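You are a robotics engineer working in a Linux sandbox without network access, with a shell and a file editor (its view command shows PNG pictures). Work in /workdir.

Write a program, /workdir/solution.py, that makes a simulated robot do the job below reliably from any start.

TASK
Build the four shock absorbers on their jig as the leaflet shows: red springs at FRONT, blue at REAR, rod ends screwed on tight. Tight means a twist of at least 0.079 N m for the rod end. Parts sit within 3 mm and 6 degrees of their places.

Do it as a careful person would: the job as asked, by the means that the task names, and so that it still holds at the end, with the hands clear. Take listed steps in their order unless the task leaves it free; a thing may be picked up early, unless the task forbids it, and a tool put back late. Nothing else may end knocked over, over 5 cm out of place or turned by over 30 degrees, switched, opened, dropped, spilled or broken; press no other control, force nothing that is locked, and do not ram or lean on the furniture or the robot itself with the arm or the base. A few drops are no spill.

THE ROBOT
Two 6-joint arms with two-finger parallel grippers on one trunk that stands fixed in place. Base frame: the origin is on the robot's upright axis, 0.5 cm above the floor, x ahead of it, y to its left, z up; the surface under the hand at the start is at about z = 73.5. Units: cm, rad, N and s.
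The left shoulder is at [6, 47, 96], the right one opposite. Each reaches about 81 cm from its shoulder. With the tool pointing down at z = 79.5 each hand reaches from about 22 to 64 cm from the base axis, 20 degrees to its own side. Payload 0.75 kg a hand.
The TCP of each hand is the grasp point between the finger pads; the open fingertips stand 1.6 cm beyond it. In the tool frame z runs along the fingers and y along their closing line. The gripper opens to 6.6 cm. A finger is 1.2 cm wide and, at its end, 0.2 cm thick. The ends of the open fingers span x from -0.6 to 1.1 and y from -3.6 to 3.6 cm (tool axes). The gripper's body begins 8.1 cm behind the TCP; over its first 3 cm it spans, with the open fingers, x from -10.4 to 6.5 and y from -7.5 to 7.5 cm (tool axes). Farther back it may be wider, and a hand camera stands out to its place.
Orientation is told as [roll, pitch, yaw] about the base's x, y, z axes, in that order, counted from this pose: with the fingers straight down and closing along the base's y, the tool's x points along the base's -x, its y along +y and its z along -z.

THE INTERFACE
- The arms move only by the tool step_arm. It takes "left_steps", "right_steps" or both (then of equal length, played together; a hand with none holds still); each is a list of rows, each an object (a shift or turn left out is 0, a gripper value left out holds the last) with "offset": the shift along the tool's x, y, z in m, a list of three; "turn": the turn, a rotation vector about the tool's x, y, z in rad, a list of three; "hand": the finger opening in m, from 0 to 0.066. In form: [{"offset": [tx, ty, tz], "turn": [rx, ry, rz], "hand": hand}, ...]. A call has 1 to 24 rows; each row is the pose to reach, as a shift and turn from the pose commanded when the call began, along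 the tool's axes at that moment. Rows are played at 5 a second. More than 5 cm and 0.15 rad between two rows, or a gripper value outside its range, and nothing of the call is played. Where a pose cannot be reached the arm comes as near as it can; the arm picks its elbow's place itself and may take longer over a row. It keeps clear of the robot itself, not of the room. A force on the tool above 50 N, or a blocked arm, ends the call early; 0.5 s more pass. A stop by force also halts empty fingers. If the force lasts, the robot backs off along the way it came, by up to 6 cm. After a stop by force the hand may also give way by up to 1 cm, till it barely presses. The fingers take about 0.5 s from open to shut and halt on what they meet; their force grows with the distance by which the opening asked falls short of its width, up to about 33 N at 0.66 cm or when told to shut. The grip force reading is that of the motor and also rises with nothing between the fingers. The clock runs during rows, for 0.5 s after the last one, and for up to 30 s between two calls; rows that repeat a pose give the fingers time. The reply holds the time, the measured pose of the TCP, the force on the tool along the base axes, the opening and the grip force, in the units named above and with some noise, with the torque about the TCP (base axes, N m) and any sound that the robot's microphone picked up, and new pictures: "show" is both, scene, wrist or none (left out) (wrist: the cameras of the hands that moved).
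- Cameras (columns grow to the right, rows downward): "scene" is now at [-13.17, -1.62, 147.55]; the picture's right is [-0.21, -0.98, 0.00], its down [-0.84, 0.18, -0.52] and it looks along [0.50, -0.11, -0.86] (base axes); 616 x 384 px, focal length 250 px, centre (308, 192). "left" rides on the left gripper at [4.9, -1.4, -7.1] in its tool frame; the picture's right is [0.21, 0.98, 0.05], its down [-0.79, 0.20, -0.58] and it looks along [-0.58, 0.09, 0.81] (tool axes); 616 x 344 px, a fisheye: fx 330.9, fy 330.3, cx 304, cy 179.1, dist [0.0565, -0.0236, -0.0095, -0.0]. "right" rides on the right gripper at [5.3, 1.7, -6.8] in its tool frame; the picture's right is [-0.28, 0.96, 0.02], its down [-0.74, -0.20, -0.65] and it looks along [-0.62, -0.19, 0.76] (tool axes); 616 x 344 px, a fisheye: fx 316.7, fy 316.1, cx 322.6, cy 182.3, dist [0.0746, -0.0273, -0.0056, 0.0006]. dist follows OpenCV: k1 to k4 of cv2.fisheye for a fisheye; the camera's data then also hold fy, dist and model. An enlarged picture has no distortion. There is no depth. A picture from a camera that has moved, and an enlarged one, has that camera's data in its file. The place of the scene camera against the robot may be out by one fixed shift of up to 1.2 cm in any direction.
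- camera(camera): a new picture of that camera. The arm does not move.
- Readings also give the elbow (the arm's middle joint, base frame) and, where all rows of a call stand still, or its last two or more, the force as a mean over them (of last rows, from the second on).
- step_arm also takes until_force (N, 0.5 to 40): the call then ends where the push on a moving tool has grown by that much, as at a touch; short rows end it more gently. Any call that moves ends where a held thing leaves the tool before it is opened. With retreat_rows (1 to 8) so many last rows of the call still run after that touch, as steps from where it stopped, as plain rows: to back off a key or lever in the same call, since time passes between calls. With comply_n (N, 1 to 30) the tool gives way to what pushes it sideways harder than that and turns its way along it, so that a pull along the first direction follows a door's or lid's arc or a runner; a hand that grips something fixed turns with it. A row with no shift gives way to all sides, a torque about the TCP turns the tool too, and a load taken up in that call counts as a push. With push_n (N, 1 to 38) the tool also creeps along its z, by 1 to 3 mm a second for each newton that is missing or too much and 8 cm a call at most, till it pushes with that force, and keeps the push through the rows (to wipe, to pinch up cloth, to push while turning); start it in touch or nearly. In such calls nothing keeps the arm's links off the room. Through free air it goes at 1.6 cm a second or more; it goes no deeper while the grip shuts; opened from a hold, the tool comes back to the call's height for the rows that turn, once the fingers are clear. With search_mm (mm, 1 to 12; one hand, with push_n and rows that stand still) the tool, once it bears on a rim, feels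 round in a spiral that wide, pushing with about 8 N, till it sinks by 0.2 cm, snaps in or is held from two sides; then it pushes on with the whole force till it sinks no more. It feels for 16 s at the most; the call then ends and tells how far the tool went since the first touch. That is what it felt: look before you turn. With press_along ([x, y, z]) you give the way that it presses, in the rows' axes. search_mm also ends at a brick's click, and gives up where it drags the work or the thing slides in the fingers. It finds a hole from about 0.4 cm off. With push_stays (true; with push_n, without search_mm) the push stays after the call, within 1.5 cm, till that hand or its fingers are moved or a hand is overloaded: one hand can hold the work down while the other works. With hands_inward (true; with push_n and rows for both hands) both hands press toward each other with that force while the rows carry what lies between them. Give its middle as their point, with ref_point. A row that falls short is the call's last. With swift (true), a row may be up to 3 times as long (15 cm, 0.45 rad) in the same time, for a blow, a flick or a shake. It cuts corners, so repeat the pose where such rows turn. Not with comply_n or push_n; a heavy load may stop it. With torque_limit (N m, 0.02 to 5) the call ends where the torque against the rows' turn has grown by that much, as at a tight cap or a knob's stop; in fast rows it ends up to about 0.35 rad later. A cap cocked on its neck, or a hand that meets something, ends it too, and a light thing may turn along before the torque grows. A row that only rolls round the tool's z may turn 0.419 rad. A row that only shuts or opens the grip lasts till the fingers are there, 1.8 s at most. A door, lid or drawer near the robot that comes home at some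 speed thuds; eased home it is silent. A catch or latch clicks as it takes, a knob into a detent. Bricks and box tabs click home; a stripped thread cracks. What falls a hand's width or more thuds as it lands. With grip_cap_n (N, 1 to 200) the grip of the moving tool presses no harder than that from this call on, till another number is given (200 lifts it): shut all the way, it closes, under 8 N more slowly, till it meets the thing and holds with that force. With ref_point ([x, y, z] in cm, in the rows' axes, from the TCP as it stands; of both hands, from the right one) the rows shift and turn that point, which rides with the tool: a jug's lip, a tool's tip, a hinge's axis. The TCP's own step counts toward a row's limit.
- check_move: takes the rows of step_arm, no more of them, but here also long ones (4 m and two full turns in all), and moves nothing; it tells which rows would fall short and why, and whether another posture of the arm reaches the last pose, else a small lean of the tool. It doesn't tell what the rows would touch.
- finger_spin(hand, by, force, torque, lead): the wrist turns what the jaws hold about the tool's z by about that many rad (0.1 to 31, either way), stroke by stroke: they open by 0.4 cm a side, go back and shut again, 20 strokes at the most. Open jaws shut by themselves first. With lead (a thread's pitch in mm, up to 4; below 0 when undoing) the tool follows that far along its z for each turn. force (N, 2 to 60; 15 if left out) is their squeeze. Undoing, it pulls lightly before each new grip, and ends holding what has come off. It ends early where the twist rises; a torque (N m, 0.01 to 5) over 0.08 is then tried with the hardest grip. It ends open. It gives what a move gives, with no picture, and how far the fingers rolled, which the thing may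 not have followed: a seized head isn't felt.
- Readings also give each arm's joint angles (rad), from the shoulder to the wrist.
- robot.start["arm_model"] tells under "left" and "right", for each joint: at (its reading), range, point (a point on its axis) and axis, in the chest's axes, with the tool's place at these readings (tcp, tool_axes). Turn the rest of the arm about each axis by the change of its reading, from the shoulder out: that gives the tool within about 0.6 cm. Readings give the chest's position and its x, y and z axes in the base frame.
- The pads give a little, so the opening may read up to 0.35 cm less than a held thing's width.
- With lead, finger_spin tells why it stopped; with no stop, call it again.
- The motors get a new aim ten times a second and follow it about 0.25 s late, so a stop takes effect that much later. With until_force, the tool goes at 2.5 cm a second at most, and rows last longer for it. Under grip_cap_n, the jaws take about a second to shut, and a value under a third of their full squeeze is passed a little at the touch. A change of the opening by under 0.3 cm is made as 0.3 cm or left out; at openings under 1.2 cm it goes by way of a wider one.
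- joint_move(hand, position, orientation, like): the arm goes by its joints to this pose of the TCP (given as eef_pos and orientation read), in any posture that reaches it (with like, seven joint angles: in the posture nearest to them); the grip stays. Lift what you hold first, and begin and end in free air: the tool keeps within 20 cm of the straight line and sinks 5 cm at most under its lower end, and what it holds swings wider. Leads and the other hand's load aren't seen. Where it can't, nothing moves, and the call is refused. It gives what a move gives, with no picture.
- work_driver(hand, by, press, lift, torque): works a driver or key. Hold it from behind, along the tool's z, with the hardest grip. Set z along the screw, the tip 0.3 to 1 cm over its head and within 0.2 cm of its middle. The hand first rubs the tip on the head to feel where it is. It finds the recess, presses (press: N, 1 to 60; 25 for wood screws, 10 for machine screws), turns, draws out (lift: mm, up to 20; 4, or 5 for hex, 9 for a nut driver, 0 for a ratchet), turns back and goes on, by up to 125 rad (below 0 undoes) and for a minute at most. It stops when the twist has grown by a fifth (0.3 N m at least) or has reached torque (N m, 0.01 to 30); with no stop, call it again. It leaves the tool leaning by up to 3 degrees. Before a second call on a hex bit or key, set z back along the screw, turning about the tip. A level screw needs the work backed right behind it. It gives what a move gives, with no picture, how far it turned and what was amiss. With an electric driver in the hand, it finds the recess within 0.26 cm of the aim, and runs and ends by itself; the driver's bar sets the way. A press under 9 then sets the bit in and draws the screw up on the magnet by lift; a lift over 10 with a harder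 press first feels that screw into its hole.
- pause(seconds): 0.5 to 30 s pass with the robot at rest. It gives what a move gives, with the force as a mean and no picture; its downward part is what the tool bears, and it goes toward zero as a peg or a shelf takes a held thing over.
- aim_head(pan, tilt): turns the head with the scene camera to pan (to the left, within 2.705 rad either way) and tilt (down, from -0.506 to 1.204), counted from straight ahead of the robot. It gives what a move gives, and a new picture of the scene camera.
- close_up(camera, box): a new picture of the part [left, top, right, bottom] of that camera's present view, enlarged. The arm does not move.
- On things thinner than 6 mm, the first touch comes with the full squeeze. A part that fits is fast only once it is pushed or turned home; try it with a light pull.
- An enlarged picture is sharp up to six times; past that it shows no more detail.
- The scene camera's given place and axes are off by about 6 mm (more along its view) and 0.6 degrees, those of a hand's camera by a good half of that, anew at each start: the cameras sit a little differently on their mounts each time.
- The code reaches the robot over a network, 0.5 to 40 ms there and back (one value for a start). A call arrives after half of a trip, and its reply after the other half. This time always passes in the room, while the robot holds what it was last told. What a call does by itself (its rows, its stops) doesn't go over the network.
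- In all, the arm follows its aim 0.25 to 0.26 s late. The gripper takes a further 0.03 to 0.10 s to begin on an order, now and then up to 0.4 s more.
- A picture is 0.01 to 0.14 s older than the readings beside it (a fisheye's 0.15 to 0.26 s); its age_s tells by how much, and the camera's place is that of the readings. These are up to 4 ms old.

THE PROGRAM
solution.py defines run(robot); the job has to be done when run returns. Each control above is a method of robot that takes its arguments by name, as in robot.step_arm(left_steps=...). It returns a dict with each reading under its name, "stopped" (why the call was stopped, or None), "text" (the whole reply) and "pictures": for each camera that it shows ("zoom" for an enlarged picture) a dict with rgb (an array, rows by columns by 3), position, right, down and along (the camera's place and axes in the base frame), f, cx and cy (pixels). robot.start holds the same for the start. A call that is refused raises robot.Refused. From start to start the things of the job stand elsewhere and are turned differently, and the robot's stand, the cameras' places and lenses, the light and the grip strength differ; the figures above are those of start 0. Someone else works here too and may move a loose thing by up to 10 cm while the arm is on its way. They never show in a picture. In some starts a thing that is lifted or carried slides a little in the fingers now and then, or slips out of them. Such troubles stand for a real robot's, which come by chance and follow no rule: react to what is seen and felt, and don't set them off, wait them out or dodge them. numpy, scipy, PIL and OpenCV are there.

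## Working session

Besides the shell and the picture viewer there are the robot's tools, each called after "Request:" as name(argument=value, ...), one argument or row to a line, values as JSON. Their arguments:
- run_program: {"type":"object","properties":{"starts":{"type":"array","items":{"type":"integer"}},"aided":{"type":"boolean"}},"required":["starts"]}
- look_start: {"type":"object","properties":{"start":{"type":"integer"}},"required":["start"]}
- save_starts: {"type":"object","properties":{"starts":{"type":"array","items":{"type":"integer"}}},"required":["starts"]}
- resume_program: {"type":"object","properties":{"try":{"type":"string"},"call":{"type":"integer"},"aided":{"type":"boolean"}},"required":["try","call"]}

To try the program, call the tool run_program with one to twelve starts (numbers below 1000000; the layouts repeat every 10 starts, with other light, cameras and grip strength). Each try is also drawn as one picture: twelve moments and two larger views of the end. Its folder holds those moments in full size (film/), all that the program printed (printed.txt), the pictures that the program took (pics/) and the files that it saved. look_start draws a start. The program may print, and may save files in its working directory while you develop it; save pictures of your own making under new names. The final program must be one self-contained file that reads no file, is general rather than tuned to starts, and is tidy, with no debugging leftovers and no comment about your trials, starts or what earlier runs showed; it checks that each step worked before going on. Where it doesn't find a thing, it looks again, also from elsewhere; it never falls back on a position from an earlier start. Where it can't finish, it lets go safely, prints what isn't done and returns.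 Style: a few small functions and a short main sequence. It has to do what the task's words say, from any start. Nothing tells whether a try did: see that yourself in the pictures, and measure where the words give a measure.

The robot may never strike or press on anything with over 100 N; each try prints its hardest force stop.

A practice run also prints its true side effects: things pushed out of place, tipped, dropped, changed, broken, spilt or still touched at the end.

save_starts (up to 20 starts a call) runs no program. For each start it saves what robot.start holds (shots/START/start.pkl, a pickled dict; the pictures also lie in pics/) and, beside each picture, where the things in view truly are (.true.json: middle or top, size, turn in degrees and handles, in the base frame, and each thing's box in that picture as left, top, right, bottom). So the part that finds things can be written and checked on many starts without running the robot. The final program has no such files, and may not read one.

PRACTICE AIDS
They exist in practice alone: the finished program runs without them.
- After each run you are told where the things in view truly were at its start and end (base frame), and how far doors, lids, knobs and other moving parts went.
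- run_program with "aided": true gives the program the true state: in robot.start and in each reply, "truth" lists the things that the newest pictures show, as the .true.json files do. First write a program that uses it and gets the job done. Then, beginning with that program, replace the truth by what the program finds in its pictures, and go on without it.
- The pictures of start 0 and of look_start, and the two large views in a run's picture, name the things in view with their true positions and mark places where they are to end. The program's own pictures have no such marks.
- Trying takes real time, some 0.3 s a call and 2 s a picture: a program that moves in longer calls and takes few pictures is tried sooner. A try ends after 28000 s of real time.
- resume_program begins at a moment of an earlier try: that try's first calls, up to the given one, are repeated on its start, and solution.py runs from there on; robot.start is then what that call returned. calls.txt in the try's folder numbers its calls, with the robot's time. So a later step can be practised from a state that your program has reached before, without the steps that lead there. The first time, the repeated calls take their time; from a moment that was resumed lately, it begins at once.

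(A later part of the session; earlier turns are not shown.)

```bash
cd /workdir && ls -la . src dev && wc -l src/* && cat mk.sh
```

```text
.:
total 92
drwxr-xr-x  8 agent agent  4096 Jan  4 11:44 .
drwxr-xr-x 22 root  root   4096 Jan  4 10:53 ..
drwxr-xr-x  3 agent agent  4096 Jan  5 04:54 dev
-rwxr-xr-x  1 agent agent    73 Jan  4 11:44 mk.sh
drwxr-xr-x  2 agent agent  4096 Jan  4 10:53 pics
drwxr-xr-x 33 agent agent  4096 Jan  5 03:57 runs
drwxr-xr-x 42 agent agent  4096 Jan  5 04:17 shots
-rw-r--r--  1 agent agent 56022 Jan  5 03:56 solution.py
drwxr-xr-x  2 agent agent  4096 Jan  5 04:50 src
drwxr-xr-x  3 agent agent  4096 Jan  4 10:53 start0

dev:
total 80568
drwxr-xr-x 3 agent agent     4096 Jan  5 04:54 .
drwxr-xr-x 8 agent agent     4096 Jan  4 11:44 ..
-rw-r--r-- 1 agent agent  2051127 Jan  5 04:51 a.png
-rw-r--r-- 1 agent agent  1418030 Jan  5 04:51 b.png
-rw-r--r-- 1 agent agent     5536 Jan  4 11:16 base0.py
-rw-r--r-- 1 agent agent  2168196 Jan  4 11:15 c.png
-rw-r--r-- 1 agent agent      686 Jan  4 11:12 cal1.py
-rw-r--r-- 1 agent agent     1835 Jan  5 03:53 cal10.py
-rw-r--r-- 1 agent agent     2826 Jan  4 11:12 cal2.py
-rw-r--r-- 1 agent agent   677248 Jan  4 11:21 cal3.pkl
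-rw-r--r-- 1 agent agent     1684 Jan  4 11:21 cal3.py
-rw-r--r-- 1 agent agent     1923 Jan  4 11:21 cal4.py
-rw-r--r-- 1 agent agent     1611 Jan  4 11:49 cal5.py
-rw-r--r-- 1 agent agent     1592 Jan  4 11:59 cal6.py
-rw-r--r-- 1 agent agent     1212 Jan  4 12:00 cal7.py
-rw-r--r-- 1 agent agent     1474 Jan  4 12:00 cal8.py
-rw-r--r-- 1 agent agent    31871 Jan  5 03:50 cal9.pkl
-rw-r--r-- 1 agent agent     1420 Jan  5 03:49 cal9.py
-rw-r--r-- 1 agent agent     1997 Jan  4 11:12 efit.py
-rw-r--r-- 1 agent agent      721 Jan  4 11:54 exp.py
-rw-r--r-- 1 agent agent     1849 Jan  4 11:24 fing.py
-rw-r--r-- 1 agent agent     3033 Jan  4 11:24 fing2.py
-rw-r--r-- 1 agent agent     1455 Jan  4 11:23 fr.py
-rw-r--r-- 1 agent agent      278 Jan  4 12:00 jig5.pkl
-rw-r--r-- 1 agent agent     1093 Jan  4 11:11 kin.py
-rw-r--r-- 1 agent agent     5920 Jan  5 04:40 lib.py
-rw-r--r-- 1 agent agent  2063825 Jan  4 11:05 m1.png
-rw-r--r-- 1 agent agent     1240 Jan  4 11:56 m1.py
-rw-r--r-- 1 agent agent  1371772 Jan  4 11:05 m2.png
-rw-r--r-- 1 agent agent     1137 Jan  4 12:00 m2.py
-rw-r--r-- 1 agent agent     1597 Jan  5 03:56 m3.py
-rw-r--r-- 1 agent agent      552 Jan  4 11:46 m_pan.py
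-rw-r--r-- 1 agent agent     1428 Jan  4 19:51 mkpan.py
-rw-r--r-- 1 agent agent     1758 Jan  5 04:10 mkpan2.py
-rw-r--r-- 1 agent agent     1052 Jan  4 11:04 mont.py
-rw-r--r-- 1 agent agent     1157 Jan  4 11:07 ortho.py
-rw-r--r-- 1 agent agent  2843198 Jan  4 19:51 pan0.png
-rw-r--r-- 1 agent agent  2043404 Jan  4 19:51 pan1.png
-rw-r--r-- 1 agent agent  2859407 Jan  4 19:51 pan2.png
-rw-r--r-- 1 agent agent  4236263 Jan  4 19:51 pan3.png
-rw-r--r-- 1 agent agent  3250051 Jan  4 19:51 pan4.png
-rw-r--r-- 1 agent agent  4110569 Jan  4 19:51 pan5.png
-rw-r--r-- 1 agent agent  2774711 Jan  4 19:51 pan6.png
-rw-r--r-- 1 agent agent  3133239 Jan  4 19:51 pan7.png
-rw-r--r-- 1 agent agent  2666630 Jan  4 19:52 pan8.png
-rw-r--r-- 1 agent agent  3827543 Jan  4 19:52 pan9.png
-rw-r--r-- 1 agent agent  7123128 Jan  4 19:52 pans.pkl
-rw-r--r-- 1 agent agent    31139 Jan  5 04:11 pans2.pkl
-rw-r--r-- 1 agent agent 32974428 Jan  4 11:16 parts0.pkl
-rw-r--r-- 1 agent agent      493 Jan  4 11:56 res.py
-rw-r--r-- 1 agent agent     2897 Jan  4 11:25 sf1.py
-rw-r--r-- 1 agent agent     2397 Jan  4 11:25 sf2.py
-rw-r--r-- 1 agent agent     1878 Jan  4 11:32 sf3.py
-rw-r--r-- 1 agent agent     2513 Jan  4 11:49 sf4.py
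-rw-r--r-- 1 agent agent     2169 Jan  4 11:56 sf5.py
-rw-r--r-- 1 agent agent     1366 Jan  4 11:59 sf6.py
-rw-r--r-- 1 agent agent      737 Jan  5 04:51 sf7.py
-rw-r--r-- 1 agent agent      257 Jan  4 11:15 show.py
-rw-r--r-- 1 agent agent     3724 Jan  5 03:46 spy.py
drwxr-xr-x 2 agent agent     4096 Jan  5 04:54 src_old1
-rw-r--r-- 1 agent agent     3538 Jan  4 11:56 state.py
-rw-r--r-- 1 agent agent     1165 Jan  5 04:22 sv1.py
-rw-r--r-- 1 agent agent     1419 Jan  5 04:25 sv2.py
-rw-r--r-- 1 agent agent      860 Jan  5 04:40 t.py
-rw-r--r-- 1 agent agent      511 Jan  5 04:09 t2.py
-rw-r--r-- 1 agent agent      759 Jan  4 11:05 tile.py
-rw-r--r-- 1 agent agent    23308 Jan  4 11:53 truth10.pkl
-rw-r--r-- 1 agent agent      293 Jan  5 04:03 v.py
-rw-r--r-- 1 agent agent   576981 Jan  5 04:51 worlds.pkl

src:
total 92
drwxr-xr-x 2 agent agent  4096 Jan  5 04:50 .
drwxr-xr-x 8 agent agent  4096 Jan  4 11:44 ..
-rw-r--r-- 1 agent agent  2579 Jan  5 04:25 10_geometry.py
-rw-r--r-- 1 agent agent  8295 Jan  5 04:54 20_shapes.py
-rw-r--r-- 1 agent agent  7923 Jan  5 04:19 30_vision.py
-rw-r--r-- 1 agent agent 11230 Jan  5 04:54 40_arm.py
-rw-r--r-- 1 agent agent  5715 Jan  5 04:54 50_calibration.py
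-rw-r--r-- 1 agent agent  9830 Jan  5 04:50 55_survey.py
-rw-r--r-- 1 agent agent  6062 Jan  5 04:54 60_bench.py
-rw-r--r-- 1 agent agent  3583 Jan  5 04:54 70_grasps.py
-rw-r--r-- 1 agent agent  1914 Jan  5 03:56 75_handling.py
-rw-r--r-- 1 agent agent  8759 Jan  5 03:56 78_fitting.py
  105 src/10_geometry.py
  167 src/20_shapes.py
  139 src/30_vision.py
  228 src/40_arm.py
  115 src/50_calibration.py
  178 src/55_survey.py
  115 src/60_bench.py
   97 src/70_grasps.py
   51 src/75_handling.py
  157 src/78_fitting.py
 1352 total
#!/bin/sh
cd /workdir && cat src/[0-8]*.py dev/spy.py "$@" > solution.py
```

```bash
cd /workdir && cat src/0*.py src/1*.py src/2*.py
```

```text
"""Builds four shock absorbers on their jig with two soft arms, guided by the cameras.

Lengths are in cm, angles in rad, poses are 4 x 4 matrices in the base frame.
"""
import itertools

import cv2
import numpy as np
from numpy.linalg import inv, norm
from scipy.ndimage import binary_erosion, binary_fill_holes
from scipy.optimize import least_squares
from scipy.spatial.distance import cdist
from scipy.spatial.transform import Rotation


class Setback(Exception):
    """A step did not work."""


# ---------------------------------------------------------------- geometry

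UP = np.array([0.0, 0.0, 1.0])
AZIMUTHS = np.arange(24) * np.pi / 12
FINGERS_DOWN = np.diag([-1.0, 1.0, -1.0])


def pose(position=(0, 0, 0), rotation=None):
    result = np.eye(4)
    result[:3, 3] = position
    if rotation is not None:
        result[:3, :3] = rotation
    return result


def rot(vector):
    return cv2.Rodrigues(np.asarray(vector, float))[0]


def rotvec(matrix):
    return Rotation.from_matrix(matrix[:3, :3]).as_rotvec()


def rot_y(angle):
    return rot([0, angle, 0])


def rot_z(angle):
    return rot([0, 0, angle])


def unit(vectors):
    return vectors / (norm(vectors, axis=-1, keepdims=True) + 1e-12)


def wrap(angle, period=2 * np.pi):
    return (angle + period / 2) % period - period / 2


def heading(vector):
    return np.arctan2(vector[1], vector[0])


def tilt(frame):
    return np.arccos(np.clip(frame[2, 2], -1, 1))


def swing(start, end):
    """The least turn that takes one direction into the other."""
    axis = np.cross(start, end)
    return unit(axis) * np.arctan2(norm(axis), np.dot(start, end))


def apply(frame, points):
    return np.asarray(points, float) @ frame[:3, :3].T + frame[:3, 3]


def moved(frame, shift=(0, 0, 0), turn=(0, 0, 0), about=None):
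    """The frame turned about a point (its origin by default) and shifted, along the base axes."""
    about = frame[:3, 3] if about is None else about
    rotation = rot(turn)
    return pose(about - rotation @ about + shift, rotation) @ frame


def raised(frame, height):
    return pose(height * UP) @ frame


def grid(*axes):
    return np.stack(np.meshgrid(*axes, indexing="ij"), -1).reshape(-1, len(axes))


def span(half, step):
    count = int(np.ceil(half / step))
    return np.arange(-count, count + 1) * step


def placed(frame, balls):
    """Balls are rows of a centre and a radius."""
    return np.c_[apply(frame, balls[:, :3]), balls[:, 3]]


def gap(balls, others):
    return (cdist(balls[:, :3], others[:, :3]) - balls[:, 3:] - others[:, 3]).min(initial=np.inf)


# ---------------------------------------------------------------- shapes
# An edge sample is a point, a tangent and the signed radius by which the edge is rounded.

def line(start, end, count, radius=0.0):
    start, end = np.array(start, float), np.array(end, float)
    points = np.linspace(start, end, count + 2)[1:-1]
    return np.vstack([np.c_[points, np.tile([*unit(end - start), side], (count, 1))]
                      for side in {radius, -radius}])


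def circle(radius, height):
    angles = np.linspace(0, 2 * np.pi, int(12 + 26 * radius), endpoint=False)
    cos, sin, zero = np.cos(angles), np.sin(angles), 0 * angles
    return np.c_[radius * cos, radius * sin, zero + height, -sin, cos, zero, zero]


def cylinder(radius, low, high):
    sides = line(low * UP, high * UP, int(2 + 5 * (high - low)), radius)
    return np.vstack([circle(radius, low), circle(radius, high), sides])


def rectangle(xs, ys, height):
    corners = np.array([(xs[i], ys[j], height) for i, j in ((0, 0), (1, 0), (1, 1), (0, 1), (0, 0))])
    return np.vstack([line(a, b, int(1.5 * norm(b - a)) + 3) for a, b in zip(corners, corners[1:])])


def block_edges(half, centre, radius=0.0):
    corners = grid(*[[radius - h, h - radius] for h in half]) + centre
    return np.vstack([line(a, b, int(1.5 * norm(b - a)) + 4, radius)
                      for a, b in itertools.combinations(corners, 2) if np.count_nonzero(a != b) == 1])


def block(half, centre, radius=0.0):
    """Inside test of a rounded block."""
    core = np.array(half) - radius - 0.01
    return lambda p: norm(np.maximum(np.abs(p - centre) - core, 0), axis=-1) <= radius


def tube(radius, low, high, bore=-1.0):
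    """Inside test of a tube on the z axis."""
    def inside(p):
        distance = np.hypot(p[..., 0], p[..., 1])
        return (distance > bore + 0.02) & (distance < radius - 0.02) & (p[..., 2] > low) & (p[..., 2] < high)
    return inside


def row_of_balls(start, end, count):
    return np.linspace(start, end, count)


class Shape:
    """Edges to look for, solids that hide edges, and balls to keep clear of."""

    def __init__(self, name, edges, solids, balls):
        self.name, self.edges, self.solids, self.balls = name, np.vstack(edges), solids, np.vstack(balls)
        self.height = self.edges[:, 2].max()


class Thing:
    """A shape at a pose and scale."""

    def __init__(self, shape, frame, scale):
        self.shape, self.pose, self.scale = shape, frame, scale

    def at(self, frame):
        return Thing(self.shape, frame, self.scale)

    def point(self, height):
        return apply(self.pose, height * self.scale * UP)

    @property
    def middle(self):
        return self.point(self.shape.height / 2)

    @property
    def balls(self):
        return placed(self.pose, self.shape.balls * self.scale)

    def contains(self, points):
        local = apply(inv(self.pose), points) / self.scale
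        return np.any([inside(local) for inside in self.shape.solids], axis=0)


def obstacle(balls):
    return Thing(Shape("obstacle", [np.zeros(7)], [], [np.reshape(balls, (-1, 4))]), pose(), 1.0)


def fingers_shape(width):
    """The fingertips in the tool frame, with balls round the whole hand."""
    edges, balls = [], [row_of_balls((x, -6, -10, 2.5), (x, 6, -10, 2.5), 5) for x in (-1.5, 1.5)]
    balls += [row_of_balls((0, 0, -14, 4.5), (0, 0, -20, 4.5), 3), (-8, -1.5, -13, 3.6), (-8, 1.5, -13, 3.6)]
    for side in (1, -1):
        tip, back, window = ((np.array(points) + (0, width / 2, 0)) * (1, side, 1) for points in (
            [(-0.156, -0.01, 1.6), (0.85, -0.01, 1.6), (0.85, 0.16, 1.6), (-0.156, 0.16, 1.6)],
            [(-1.2, 0.281, -1.4), (1.435, 0.281, -1.4), (1.45, 1.44, -1.4), (-1.3, 1.44, -1.4)],
            [(0.24, 0.164, -0.19), (-0.185, 0.281, -1.4), (0.47, 0.281, -1.4)]))
        edges += [line(a, b, 20) for a, b in zip(tip, back)] + [line(tip[0], tip[1], 14), line(tip[1], tip[2], 3)]
        edges += [line(window[0], corner, 10) for corner in window[1:]]
        for depth in (0.1, 0.45, 0.9, 1.5, 2.3, 3.3, 4.6, 6.2, 8.0):
            radius, flare = min(0.09 + 0.17 * depth, 1.2), min(depth, 6.2)
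            y = side * (width / 2 + 0.07 * flare + radius)
            balls.append(row_of_balls((radius - 0.2 - 0.4 * flare, y, 1.6 - depth, radius),
                                      (0.88 + 0.28 * flare - radius, y, 1.6 - depth, radius), 3))

    def inside(p):
        x, y, depth = p[..., 0], np.abs(p[..., 1]) - width / 2, 1.6 - p[..., 2]
        return ((depth > 0) & (depth < 7) & (y > 0.02 + 0.097 * depth) & (y < 0.13 + 0.427 * depth)
                & (x > -0.13 - 0.348 * depth) & (x < 0.82 + 0.195 * depth))
    return Shape("fingers", edges, [inside], balls)


def spring_shape(name):
    ends = [(0, 0.545), (5.305, 5.85)]
    edges = [circle(radius, height) for radius in (1.25, 1.095) for height in np.ravel(ends)]
    edges += [line(low * UP, high * UP, 4, 1.29) for low, high in ends]
    return Shape(name, edges, [tube(1.25, *end, 1.095) for end in ends],
                 [row_of_balls((0, 0, 0.8, 1.45), (0, 0, 5, 1.45), 4)])


def eye_edges(block_size, ring_height):
    """Edges of a flat eye with a metal ring on each face."""
    rings = [circle(radius, side * (block_size[0][1] + 0.005)) for radius in (0.34, 0.14) for side in (1, -1)]
    return block_edges(*block_size), np.vstack(rings)[:, [0, 2, 1, 3, 5, 4, 6]] + np.eye(7)[2] * ring_height


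PLATE_THICKNESS, SOCKET_HEIGHT = 0.58, 1.3
PLATE = ((4.2, 14.99, PLATE_THICKNESS / 2), (-0.04, 0, -PLATE_THICKNESS / 2))
SOCKET_PLACES = np.array([(0, y, 0) for y in (10.5, 3.5, -3.5, -10.5)])
SOCKET_BLOCKS = [((1.15, 1.45, SOCKET_HEIGHT / 2), place + SOCKET_HEIGHT / 2 * UP) for place in SOCKET_PLACES]
SOCKET = Shape("socket", [block_edges(SOCKET_BLOCKS[0][0], SOCKET_HEIGHT / 2 * UP)], [tube(1, 0, 1)], [(0, 0, 0.3, 1.9)])
JIG = Shape("jig",
            [block_edges(*PLATE), rectangle((-3.59, -2), (1.8, 12.2), 0), rectangle((-3.59, -2), (-12.2, -1.8), 0),
             *[block_edges(*socket) for socket in SOCKET_BLOCKS],
             *[rectangle((-0.42, 0.42), (y - 0.75, y + 0.75), 1.14) for _, y, _ in SOCKET_PLACES]],
            [block(*PLATE), *[block(half - 0.08 * UP, centre - 0.08 * UP) for half, centre in SOCKET_BLOCKS]],
            [*[(*edge[:3], 0.45) for edge in rectangle((-3.9, 3.9), (-14.7, 14.7), -0.3)],
             *[(0, y, 0.3, 1.9) for _, y, _ in SOCKET_PLACES]])

STRIP_HEIGHT, STAND_FLOOR = 0.97, 0.62
BOARD = ((9.12, 2.47, STRIP_HEIGHT / 2), STRIP_HEIGHT / 2 * UP)
PEG_PLACES = np.array([(x, 0, STRIP_HEIGHT) for x in (-6.92, -2.31, 2.31, 6.92)])
STRIP = Shape("peg strip", [block_edges(*BOARD), *[line(peg, peg + 0.5 * UP, 4, 0.17) for peg in PEG_PLACES]],
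              [block(*BOARD)],
              [*[(*edge[:3], 0.45) for edge in rectangle((-8.7, 8.7), (-2.05, 2.05), 0.3)],
               *[(*peg + 0.3 * UP, 0.2) for peg in PEG_PLACES]])

COLLAR = Shape("collar", [cylinder(1.43, 0, 0.9), circle(1.075, 0.9), circle(1.015, 0.84), circle(1.015, 0.06)],
               [tube(1.43, 0, 0.9, 1.06)], [(0, 0, 0.1, 1.5)])
CUP_STEPS = [(1.07, 0, 0.35), (1.4, 0.35, 0.85), (0.7, 0.85, 1.15)]
CUP = Shape("cup", [*[cylinder(*step) for step in CUP_STEPS], circle(0.233, 1.15)],
            [tube(*step) for step in CUP_STEPS], [(0, 0, 0.1, 1.5)])
RED_SPRING, BLUE_SPRING = spring_shape("red spring"), spring_shape("blue spring")

ROD_HEAD, DAMPER_EYE = ((0.675, 0.346, 0.69), 1.7 * UP, 0.23), ((0.69, 0.37, 0.8), 0.8 * UP, 0.19)
ROD_END = Shape("rod end", [cylinder(0.52, 0, 1.02), circle(0.3, 0), *eye_edges(ROD_HEAD, 1.71)],
                [tube(0.52, 0, 1.02), block(*ROD_HEAD)], [(0, 0, 0.55, 0.7), (0, 0, 1.75, 0.8)])

DAMPER_STEPS = [(1.3, 1.19, 2.14), (1, 2.19, 6.81), (0.595, 7, 7.3), (0.187, 7.4, 9.8), (0.187, 9.8, 10.52)]
DAMPER = Shape("damper",
               [*[cylinder(*step) for step in DAMPER_STEPS], circle(0.815, 7), circle(0.5, 7.4), circle(0.1, 10.6),
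                *eye_edges(DAMPER_EYE, 0.575)],
               [*[tube(*step) for step in DAMPER_STEPS], tube(1.25, 2, 2.18), tube(0.815, 6, 7), tube(0.5, 7, 7.4),
                block(*DAMPER_EYE)],
               [(0, 0, 0.7, 0.8), row_of_balls((0, 0, 1.8, 1.3), (0, 0, 6.3, 1.1), 5),
                row_of_balls((0, 0, 7.5, 0.3), (0, 0, 10.4, 0.3), 6)])

cat: 'src/0*.py': No such file or directory
```

```bash
cd /workdir && cat src/3*.py src/4*.py
```

```text
# ---------------------------------------------------------------- pictures

RAY_STEPS = np.r_[np.geomspace(0.06, 1.5, 14), np.arange(1.8, 12, 0.4)]


def camera_pose(picture):
    axes = np.c_[picture["right"], picture["down"], picture["along"]]
    return pose(picture["position"], Rotation.from_matrix(axes).as_matrix())


def box_round(pixel, size, picture):
    """A box of that size round the pixel, pushed inside the picture."""
    half = np.array(size) / 2
    centre = np.clip(pixel, half, np.array(picture["rgb"].shape[1::-1]) - half)
    return np.r_[centre - half, centre + half].tolist()


class View:
    """An enlarged picture and the pose of its camera."""

    def __init__(self, picture, camera):
        self.camera = camera
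        self.focal, self.centre = picture["f"], np.array([picture["cx"], picture["cy"]])
        self.rgb = picture["rgb"]
        self.size = np.array(self.rgb.shape[1::-1])
        self.image = cv2.GaussianBlur(20 * np.sqrt(self.rgb.astype(np.float32) + 10), (0, 0), 0.9)
        self.noise = max(np.median(norm(self.image[::3, 2:] - self.image[::3, :-2], axis=2)), 0.8)
        self.maps = {}

    def project(self, points):
        local = (points - self.camera[:3, 3]) @ self.camera[:3, :3]
        return local[..., :2] / np.maximum(local[..., 2:], 0.01) * self.focal + self.centre

    def shows(self, pixels):
        return np.all((pixels > 3) & (pixels < self.size - 4), axis=-1)

    def on_level(self, pixels, height):
        """The points at that height which these pixels show."""
        rays = np.c_[(np.atleast_2d(pixels) - self.centre) / self.focal, np.ones(np.size(pixels) // 2)]
        rays = rays @ self.camera[:3, :3].T
        return self.camera[:3, 3] + rays * (height - self.camera[2, 3]) / rays[:, 2:]

    def hidden(self, points, things):
        rays = points[:, None] + RAY_STEPS[:, None] * unit(self.camera[:3, 3] - points)[:, None]
        return np.any([thing.contains(rays).any(1) for thing in things], axis=0)

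    def outline(self, thing, others=()):
        """Points and tangents of the thing's edges that no solid hides."""
        edges = thing.shape.edges
        points = apply(thing.pose, edges[:, :3] * thing.scale)
        tangents, radius = edges[:, 3:6] @ thing.pose[:3, :3].T, edges[:, 6:] * thing.scale
        toward = self.camera[:3, 3] - points
        toward -= tangents * np.sum(toward * tangents, 1, keepdims=True)
        ratio = np.clip(radius / norm(toward, axis=1, keepdims=True), -1, 1)
        points += radius * (np.cross(tangents, unit(toward)) * np.sqrt(1 - ratio ** 2) + unit(toward) * ratio)
        keep = (np.abs(ratio[:, 0]) < 1) & ~self.hidden(points, [thing, *others])
        return points[keep], tangents[keep]

    def normals(self, points, tangents):
        along = unit(self.project(points + 0.01 * tangents) - self.project(points))
        return along[:, ::-1] * [-1, 1]

    def edge_maps(self, slack):
        """For eight directions, how surely an edge lies within some pixels."""
        if slack not in self.maps:
            dx, dy = (cv2.Sobel(self.image, -1, *order) / (4 * self.noise) for order in ((1, 0), (0, 1)))
            xx, yy, xy = (np.einsum("ijk,ijk->ij", a, b) for a, b in ((dx, dx), (dy, dy), (dx, dy)))
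            strength, direction = (xx + yy) / (xx + yy + 16), np.arctan2(2 * xy, xx - yy)
            disc = cv2.getStructuringElement(cv2.MORPH_ELLIPSE, (2 * slack + 1,) * 2)
            maps = [strength * np.maximum(2 * np.cos(direction - k * np.pi / 4) - 1, 0) for k in range(8)]
            maps = np.array([cv2.GaussianBlur(cv2.dilate(m, disc), (0, 0), 0.7 * slack) for m in maps])
            self.maps[slack] = np.pad(maps - 0.5 * maps.mean(0), ((0, 0), (1, 1), (1, 1)))
        return self.maps[slack]

    def scan(self, thing, shifts, slack, others=(), samples=120):
        """How well the thing's outline meets the picture's edges at each of the shifts."""
        points, tangents = self.outline(thing, others)
        if not len(points):
            return np.zeros(len(shifts))
        chosen = np.linspace(0, len(points) - 1, min(samples, len(points))).astype(int)
        bins = np.round(heading(self.normals(points[chosen], tangents[chosen]).T) * 8 / np.pi).astype(int) % 8
        points, shifts = apply(inv(self.camera), points[chosen]), shifts @ self.camera[:3, :3]
        maps, scores = self.edge_maps(slack), []
        for some in np.array_split(shifts.astype(np.float32), len(shifts) // 500 + 1):
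            *across, depth = some.T[:, :, None] + points.T.astype(np.float32)[:, None]
            u, v = (np.clip(x / depth * float(self.focal) + float(centre + 1.5), 0, int(size) + 1).astype(int)
                    for x, centre, size in zip(across, self.centre, self.size))
            scores.append(maps[bins, v, u].mean(1))
        return np.concatenate(scores)

    def crossings(self, pixels, normals, reach):
        """Offsets and weights of the picture's edges along the normals."""
        steps = np.arange(-reach - 2, reach + 3)
        lines = (pixels[:, None] + steps[:, None] * normals[:, None]).astype(np.float32)
        colours = cv2.remap(self.image, lines, None, cv2.INTER_LINEAR, borderMode=cv2.BORDER_REPLICATE)
        slope = norm(colours[:, 2:] - colours[:, :-2], axis=2) / self.noise
        before, peak, after = slope[:, :-2], slope[:, 1:-1], slope[:, 2:]
        offsets = steps[2:-2] + np.clip(0.5 * (before - after) / np.minimum(before - 2 * peak + after, -1e-6), -1, 1)
        return offsets, (peak > before) * (peak >= after) * peak ** 4 / (peak ** 4 + 3.5 ** 4)

    def fit(self, thing, others=(), reach=6.0, sigma=(1, 1, 1, 0.1, 0.1, 0.1), centre=None):
        """The thing moved so that its outline lies on the picture's edges, and the share that does.

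        sigma tells how far it may be shifted and turned, reach how many pixels it may be off."""
        centre = thing.pose[:3, 3] if centre is None else centre
        prior, change, fitted = np.diag(1 / np.square(sigma)), np.zeros(6), thing
        for width in np.geomspace(reach, 0.8, 2 + int(np.log2(reach))):
            points, tangents = self.outline(fitted, others)
            inside = self.shows(self.project(points))
            if inside.sum() < 12:
                return thing, 0.0
            points, normals = points[inside], self.normals(points[inside], tangents[inside])
            pixels = self.project(points)
            offsets, strength = self.crossings(pixels, normals, int(3 * width) + 1)
            slope = np.array([np.sum((self.project(points + 1e-3 * axis) - pixels) * normals, 1)
                              for axis in np.eye(3)]).T / 1e-3
            jacobian, step = np.c_[slope, np.cross(points - centre - change[:3], slope)], np.zeros(6)
            for _ in range(12):
                match = strength * np.exp(-0.5 * ((offsets - (jacobian @ step)[:, None]) / width) ** 2)
                weights = match / (match.sum(1, keepdims=True) + 0.3) / width ** 2
                step = np.linalg.solve(jacobian.T * weights.sum(1) @ jacobian + prior,
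                                       jacobian.T @ np.sum(weights * offsets, 1) - prior @ change)
            change += step
            fitted = thing.at(moved(thing.pose, change[:3], change[3:], centre))
        return fitted, match.max(1).mean()

    def find(self, thing, radius, others=(), depth=0.0, **options):
        """As fit, for a thing that may be so far off across the line of sight and along it."""
        ray = thing.middle - self.camera[:3, 3]
        pixel = norm(ray) / self.focal
        slack = int(np.clip(radius / pixel / 15, 2, 5))
        across = span(radius, slack * pixel)
        shifts = grid(span(depth, 0.04 * norm(ray)), across, across) @ np.linalg.svd(ray[None])[2]
        best = shifts[self.scan(thing, shifts, slack, others).argmax()]
        return self.fit(thing.at(moved(thing.pose, best)), others, 2 * slack, **options)


# ---------------------------------------------------------------- arms
# Postures count six joints so that the tool's axes are Rz Ry Ry Rz Ry Rz, with straight links.

JOINTS = [0, 1, 3, 4, 5, 6]
STRAIGHTEST_ELBOW = 0.4
OPEN_WIDE = 6.6


class Arm:
    """An arm with its hand camera. Poses are true ones: the readings corrected by the calibration."""

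    def __init__(self, robot, side):
        self.robot, self.side = robot, side
        model, self.lens = robot.start["arm_model"][side], robot.start["pictures"][side]
        shoulder, elbow, wrist = np.array(model["point"])[[1, 3, 5]]
        self.shoulder = shoulder + robot.start["chest position"]
        self.links = [norm(elbow - shoulder), norm(wrist - elbow), norm(model["tcp"] - wrist)]
        self.outward = np.sign(shoulder[1])
        self.signs = np.array([-self.outward, 1, 1, -self.outward, 1, -self.outward])
        self.zeros = np.array([0, 0.196, -0.196, 0, 0, 0])
        self.low, self.high = np.array(model["range"])[JOINTS].T + self.zeros + [[0.06], [-0.06]]
        self.low[2] = STRAIGHTEST_ELBOW
        self.offsets, self.shift, self.trim = np.zeros(6), np.zeros(3), np.zeros((2, 6))
        self.note(robot.start)
        self.mount = inv(self.tool) @ camera_pose(self.lens)
        self.aim, self.load = None, None

    def note(self, reply):
        """Takes over the readings of a reply."""
        self.reply, self.width = reply, reply[self.side + "_width"]
        angles = np.array(reply[self.side + "_joint angles"])[JOINTS] * self.signs + self.zeros
        axes = Rotation.from_euler("xyz", reply[self.side + "_orientation"]).as_matrix() @ FINGERS_DOWN
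        finer = self.solutions(pose(reply[self.side + "_eef_pos"] + self.shift, axes))
        self.reading = next((q for q in finer if norm(q - angles) < 0.02), angles)

    @property
    def posture(self):
        return self.reading + self.offsets

    @property
    def tool(self):
        return self.forward(self.posture)

    @property
    def fingers(self):
        return Thing(fingers_shape(self.width), self.tool, 1.0)

    @property
    def held(self):
        return self.load.at(self.tool @ self.load.pose)

    @property
    def camera(self):
        return self.tool @ self.mount

    def hold(self, part):
        """Notes where the part in the fingers is."""
        self.load = part.at(inv(self.tool) @ part.pose)

    def elbow(self, q):
        return self.shoulder + self.shift + self.links[0] * rot_z(q[0]) @ rot_y(q[1]) @ UP

    def forward(self, q):
        forearm = rot_z(q[0]) @ rot_y(q[1] + q[2])
        axes = forearm @ rot_z(q[3]) @ rot_y(q[4]) @ rot_z(q[5])
        return pose(self.elbow(q) + self.links[1] * forearm[:, 2] + self.links[2] * axes[:, 2], axes)

    def solutions(self, tool):
        upper, lower, hand = self.links
        wrist = tool[:3, 3] - hand * tool[:3, 2] - self.shoulder - self.shift
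        cosine = (wrist @ wrist - upper ** 2 - lower ** 2) / (2 * upper * lower)
        if abs(cosine) > 1:
            return []
        waist, bend = heading(wrist), np.arccos(cosine)
        lift = np.arctan2(norm(wrist[:2]), wrist[2]) - np.arctan2(lower * np.sin(bend), upper + lower * cosine)
        rest = rot_y(-lift - bend) @ rot_z(-waist) @ tool[:3, :3]
        return [np.array([waist, lift, bend, heading(flip * rest[:, 2]), flip * tilt(rest),
                          np.arctan2(flip * rest[2, 1], -flip * rest[2, 0])]) for flip in (1, -1)]

    def inverse(self, tool, near=None):
        """The posture that reaches the pose, or None. With near, it continues that posture."""
        postures = [q for q in self.solutions(tool)
                    if np.all(q - self.offsets > self.low) and np.all(q - self.offsets < self.high)]
        if near is None:
            return min(postures, key=lambda q: abs(q[3]), default=None)
        return next((q for q in postures if np.abs(q - near).max() < 1.4), None)

    def balls(self, q, hand):
        """Balls round the forearm, the camera and the hand."""
        tool = self.forward(q)
        forearm = row_of_balls((*self.elbow(q), 5), (*apply(tool, -self.links[2] * UP), 4), 8)
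        return np.vstack([placed(tool, np.vstack([hand, (*apply(self.mount, -0.6 * UP), 1.5)])), forearm])

    def body(self, q, width):
        """The arm as an obstacle."""
        return obstacle(self.balls(q, fingers_shape(width).balls))

    def command(self, q, directions):
        """The motor angles at which the soft joints come to rest in the posture, coming in these directions."""
        hand = self.forward(q)[:3, 2]
        forearm, weight = rot_z(q[0]) @ rot_y(q[1] + q[2]), np.cross(UP, hand)
        lever = np.sin(q[1]) + 0.6 * np.sin(q[1] + q[2]) + 0.15 * hand @ rot_z(q[0])[:, 0]
        sag = [0, 4.5 + 17 * lever, 6, 11 * weight @ forearm[:, 2], 3 * weight @ forearm @ rot_z(q[3])[:, 1], 0]
        friction = np.array([2.0, 10 + 8.5 * abs(lever), 6.5, 2.3, 3, 2.2])
        trim = np.where(directions > 0, *self.trim) * np.abs(directions)
        return q - self.offsets + (directions * friction - sag) / 1000 + trim

    def jump(self, goal):
        """Goes straight through joint space, in legs so short that the robot takes no detour."""
        start = self.posture
        points = np.array([self.forward(q)[:3, 3] for q in np.linspace(start, goal, 9)])
        bulge = norm(points - np.linspace(points[0], points[-1], 9), axis=1).max()
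        dip = points[[0, -1], 2].min() - points[:, 2].min()
        for q in np.linspace(start, goal, 2 + int(np.sqrt(max(bulge / 16, dip / 3))))[1:]:
            self.move_joints(q)

    def move_joints(self, q, halvings=2):
        angles = self.command(q, np.clip((q - self.posture) / 0.02, -1, 1))
        aim = self.forward(angles)
        try:
            self.note(self.robot.joint_move(
                hand=self.side, position=(aim[:3, 3] - self.shift).tolist(),
                orientation=Rotation.from_matrix(aim[:3, :3] @ FINGERS_DOWN).as_euler("xyz").tolist(),
                like=np.insert((angles - self.zeros) * self.signs, 2, 0).tolist()))
        except self.robot.Refused as refusal:
            print("refused", self.side, self.posture, q, refusal)  # dev
            if not halvings:
                raise Setback(f"the {self.side} arm was refused: {refusal}") from None
            for leg in ((self.posture + q) / 2, q):
                self.move_joints(leg, halvings - 1)
        else:
            self.finish(aim)

    def finish(self, aim):
        """The commanded pose is known only after a call that ran through."""
        self.aim = None if self.reply["stopped"] or "out of reach" in self.reply["text"] else aim
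        if self.reply["stopped"]:
            raise Setback(f"the {self.side} arm was stopped: {self.reply['stopped']}")

    def play(self, rows, aim, **options):
        try:
            self.note(self.robot.step_arm(**{self.side + "_steps": rows}, **options))
        except self.robot.Refused as refusal:
            self.aim = None
            raise Setback(f"the {self.side} arm was refused: {refusal}") from None
        self.finish(aim)

    def follow(self, tools, free=True, **options):
        """Plays a path of up to 20 poses. In free air, the miss at its end trims the friction model."""
        if self.aim is None:
            self.jump(self.posture)
        path = [self.posture]
        for tool in tools:
            path.append(self.inverse(tool, path[-1]))
            if path[-1] is None:
                raise Setback(f"the {self.side} arm cannot reach that far")
        steps = np.diff(path, axis=0)
        directions = np.sign(steps) * (np.abs(steps) * len(steps) > 0.001)
        aims = [self.forward(self.command(q, d)) for q, d in zip(path, [*directions, directions[-1]])]
        rows = [inv(self.aim) @ aim for aim in aims + aims[-1:]]
        rows = [{"offset": (row[:3, 3] / 100).tolist(), "turn": rotvec(row).tolist()} for row in rows]
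        self.play(rows, aims[-1], **options)
        if free:
            miss = np.clip(path[-1] - self.posture, -0.008, 0.008) * [0.4, 0.6, 0.4, 0.1, 0.2, 0.1]
            self.trim = np.clip(self.trim + miss * [directions[-1] > 0, directions[-1] < 0], -0.012, 0.012)

    def slide(self, goal, step=1.0, free=True):
        """Goes along a straight line."""
        start = self.tool
        shift, turn = goal[:3, 3] - start[:3, 3], rotvec(goal @ inv(start))
        count = int(np.clip(max(norm(shift) / step, norm(turn) / 0.06) + 1.5, 1, 20))
        shares = np.sin(np.arange(1, count + 1) / count * np.pi / 2)
        self.follow([moved(start, share * shift, share * turn) for share in shares], free)

    def settle(self, goal, tolerance=0.12, tries=4):
        for _ in range(tries):
            self.slide(goal)
            if norm((goal - self.tool)[:3, 3]) < tolerance:
                break

    def rest(self):
        self.note(self.robot.pause(seconds=0.5))

    def grip(self, width, **options):
        self.play([{"hand": width / 100}] * 2, self.aim, **options)

    def open(self, width):
        if abs(self.width - width) > 0.3:
            self.grip(width)

    def look(self, point, radius):
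        """An enlarged picture of the hand camera that shows so much round the point."""
        local = apply(inv(self.camera), point)
        angle = np.arctan2(norm(local[:2]), local[2])
        pixel = (self.lens["cx"], self.lens["cy"]) + self.lens["f"] * angle * unit(local[:2])
        size = np.clip(2 * self.lens["f"] * np.arctan(radius / norm(local)), 104, 336)
        reply = self.robot.close_up(camera=self.side, box=box_round(pixel, (size, size), self.lens))
        return View(reply["pictures"]["zoom"], self.camera)


class Head:
    """The scene camera, turned toward the table."""

    def __init__(self, robot):
        self.robot = robot
        self.lens = robot.aim_head(pan=-0.1, tilt=0.85)["pictures"]["scene"]
        self.whole = View(self.lens, camera_pose(self.lens))

    def look(self, point, zoom=6.0):
        box = box_round(self.whole.project(point), self.whole.size / zoom, self.lens)
        return View(self.robot.close_up(camera="scene", box=box)["pictures"]["zoom"], self.whole.camera)

    def panorama(self, points):
        """One sharp picture that shows all the points, put together from enlarged ones."""
        width, height = self.whole.size
        pixels = self.whole.project(points)
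        cells = np.unique(pixels[self.whole.shows(pixels)] * 6 // self.whole.size, axis=0).astype(int)
        rgb = cv2.resize(self.lens["rgb"], None, fx=6, fy=6)
        for column, row in cells:
            box = np.array([column * width, row * height, (column + 1) * width, (row + 1) * height])
            tile = self.robot.close_up(camera="scene", box=(box / 6).tolist())["pictures"]["zoom"]
            place = rgb[box[1]:box[3], box[0]:box[2]]
            place[:] = np.clip(tile["rgb"] * np.median((place + 1.0) / (tile["rgb"] + 1.0), axis=(0, 1)), 0, 255)
        (left, top), (right, bottom) = cells.min(0) * self.whole.size, (cells.max(0) + 1) * self.whole.size
        return View({"rgb": rgb[top:bottom, left:right], "f": tile["f"], "cx": tile["cx"] + box[0] - left,
                     "cy": tile["cy"] + box[1] - top}, self.whole.camera)
```

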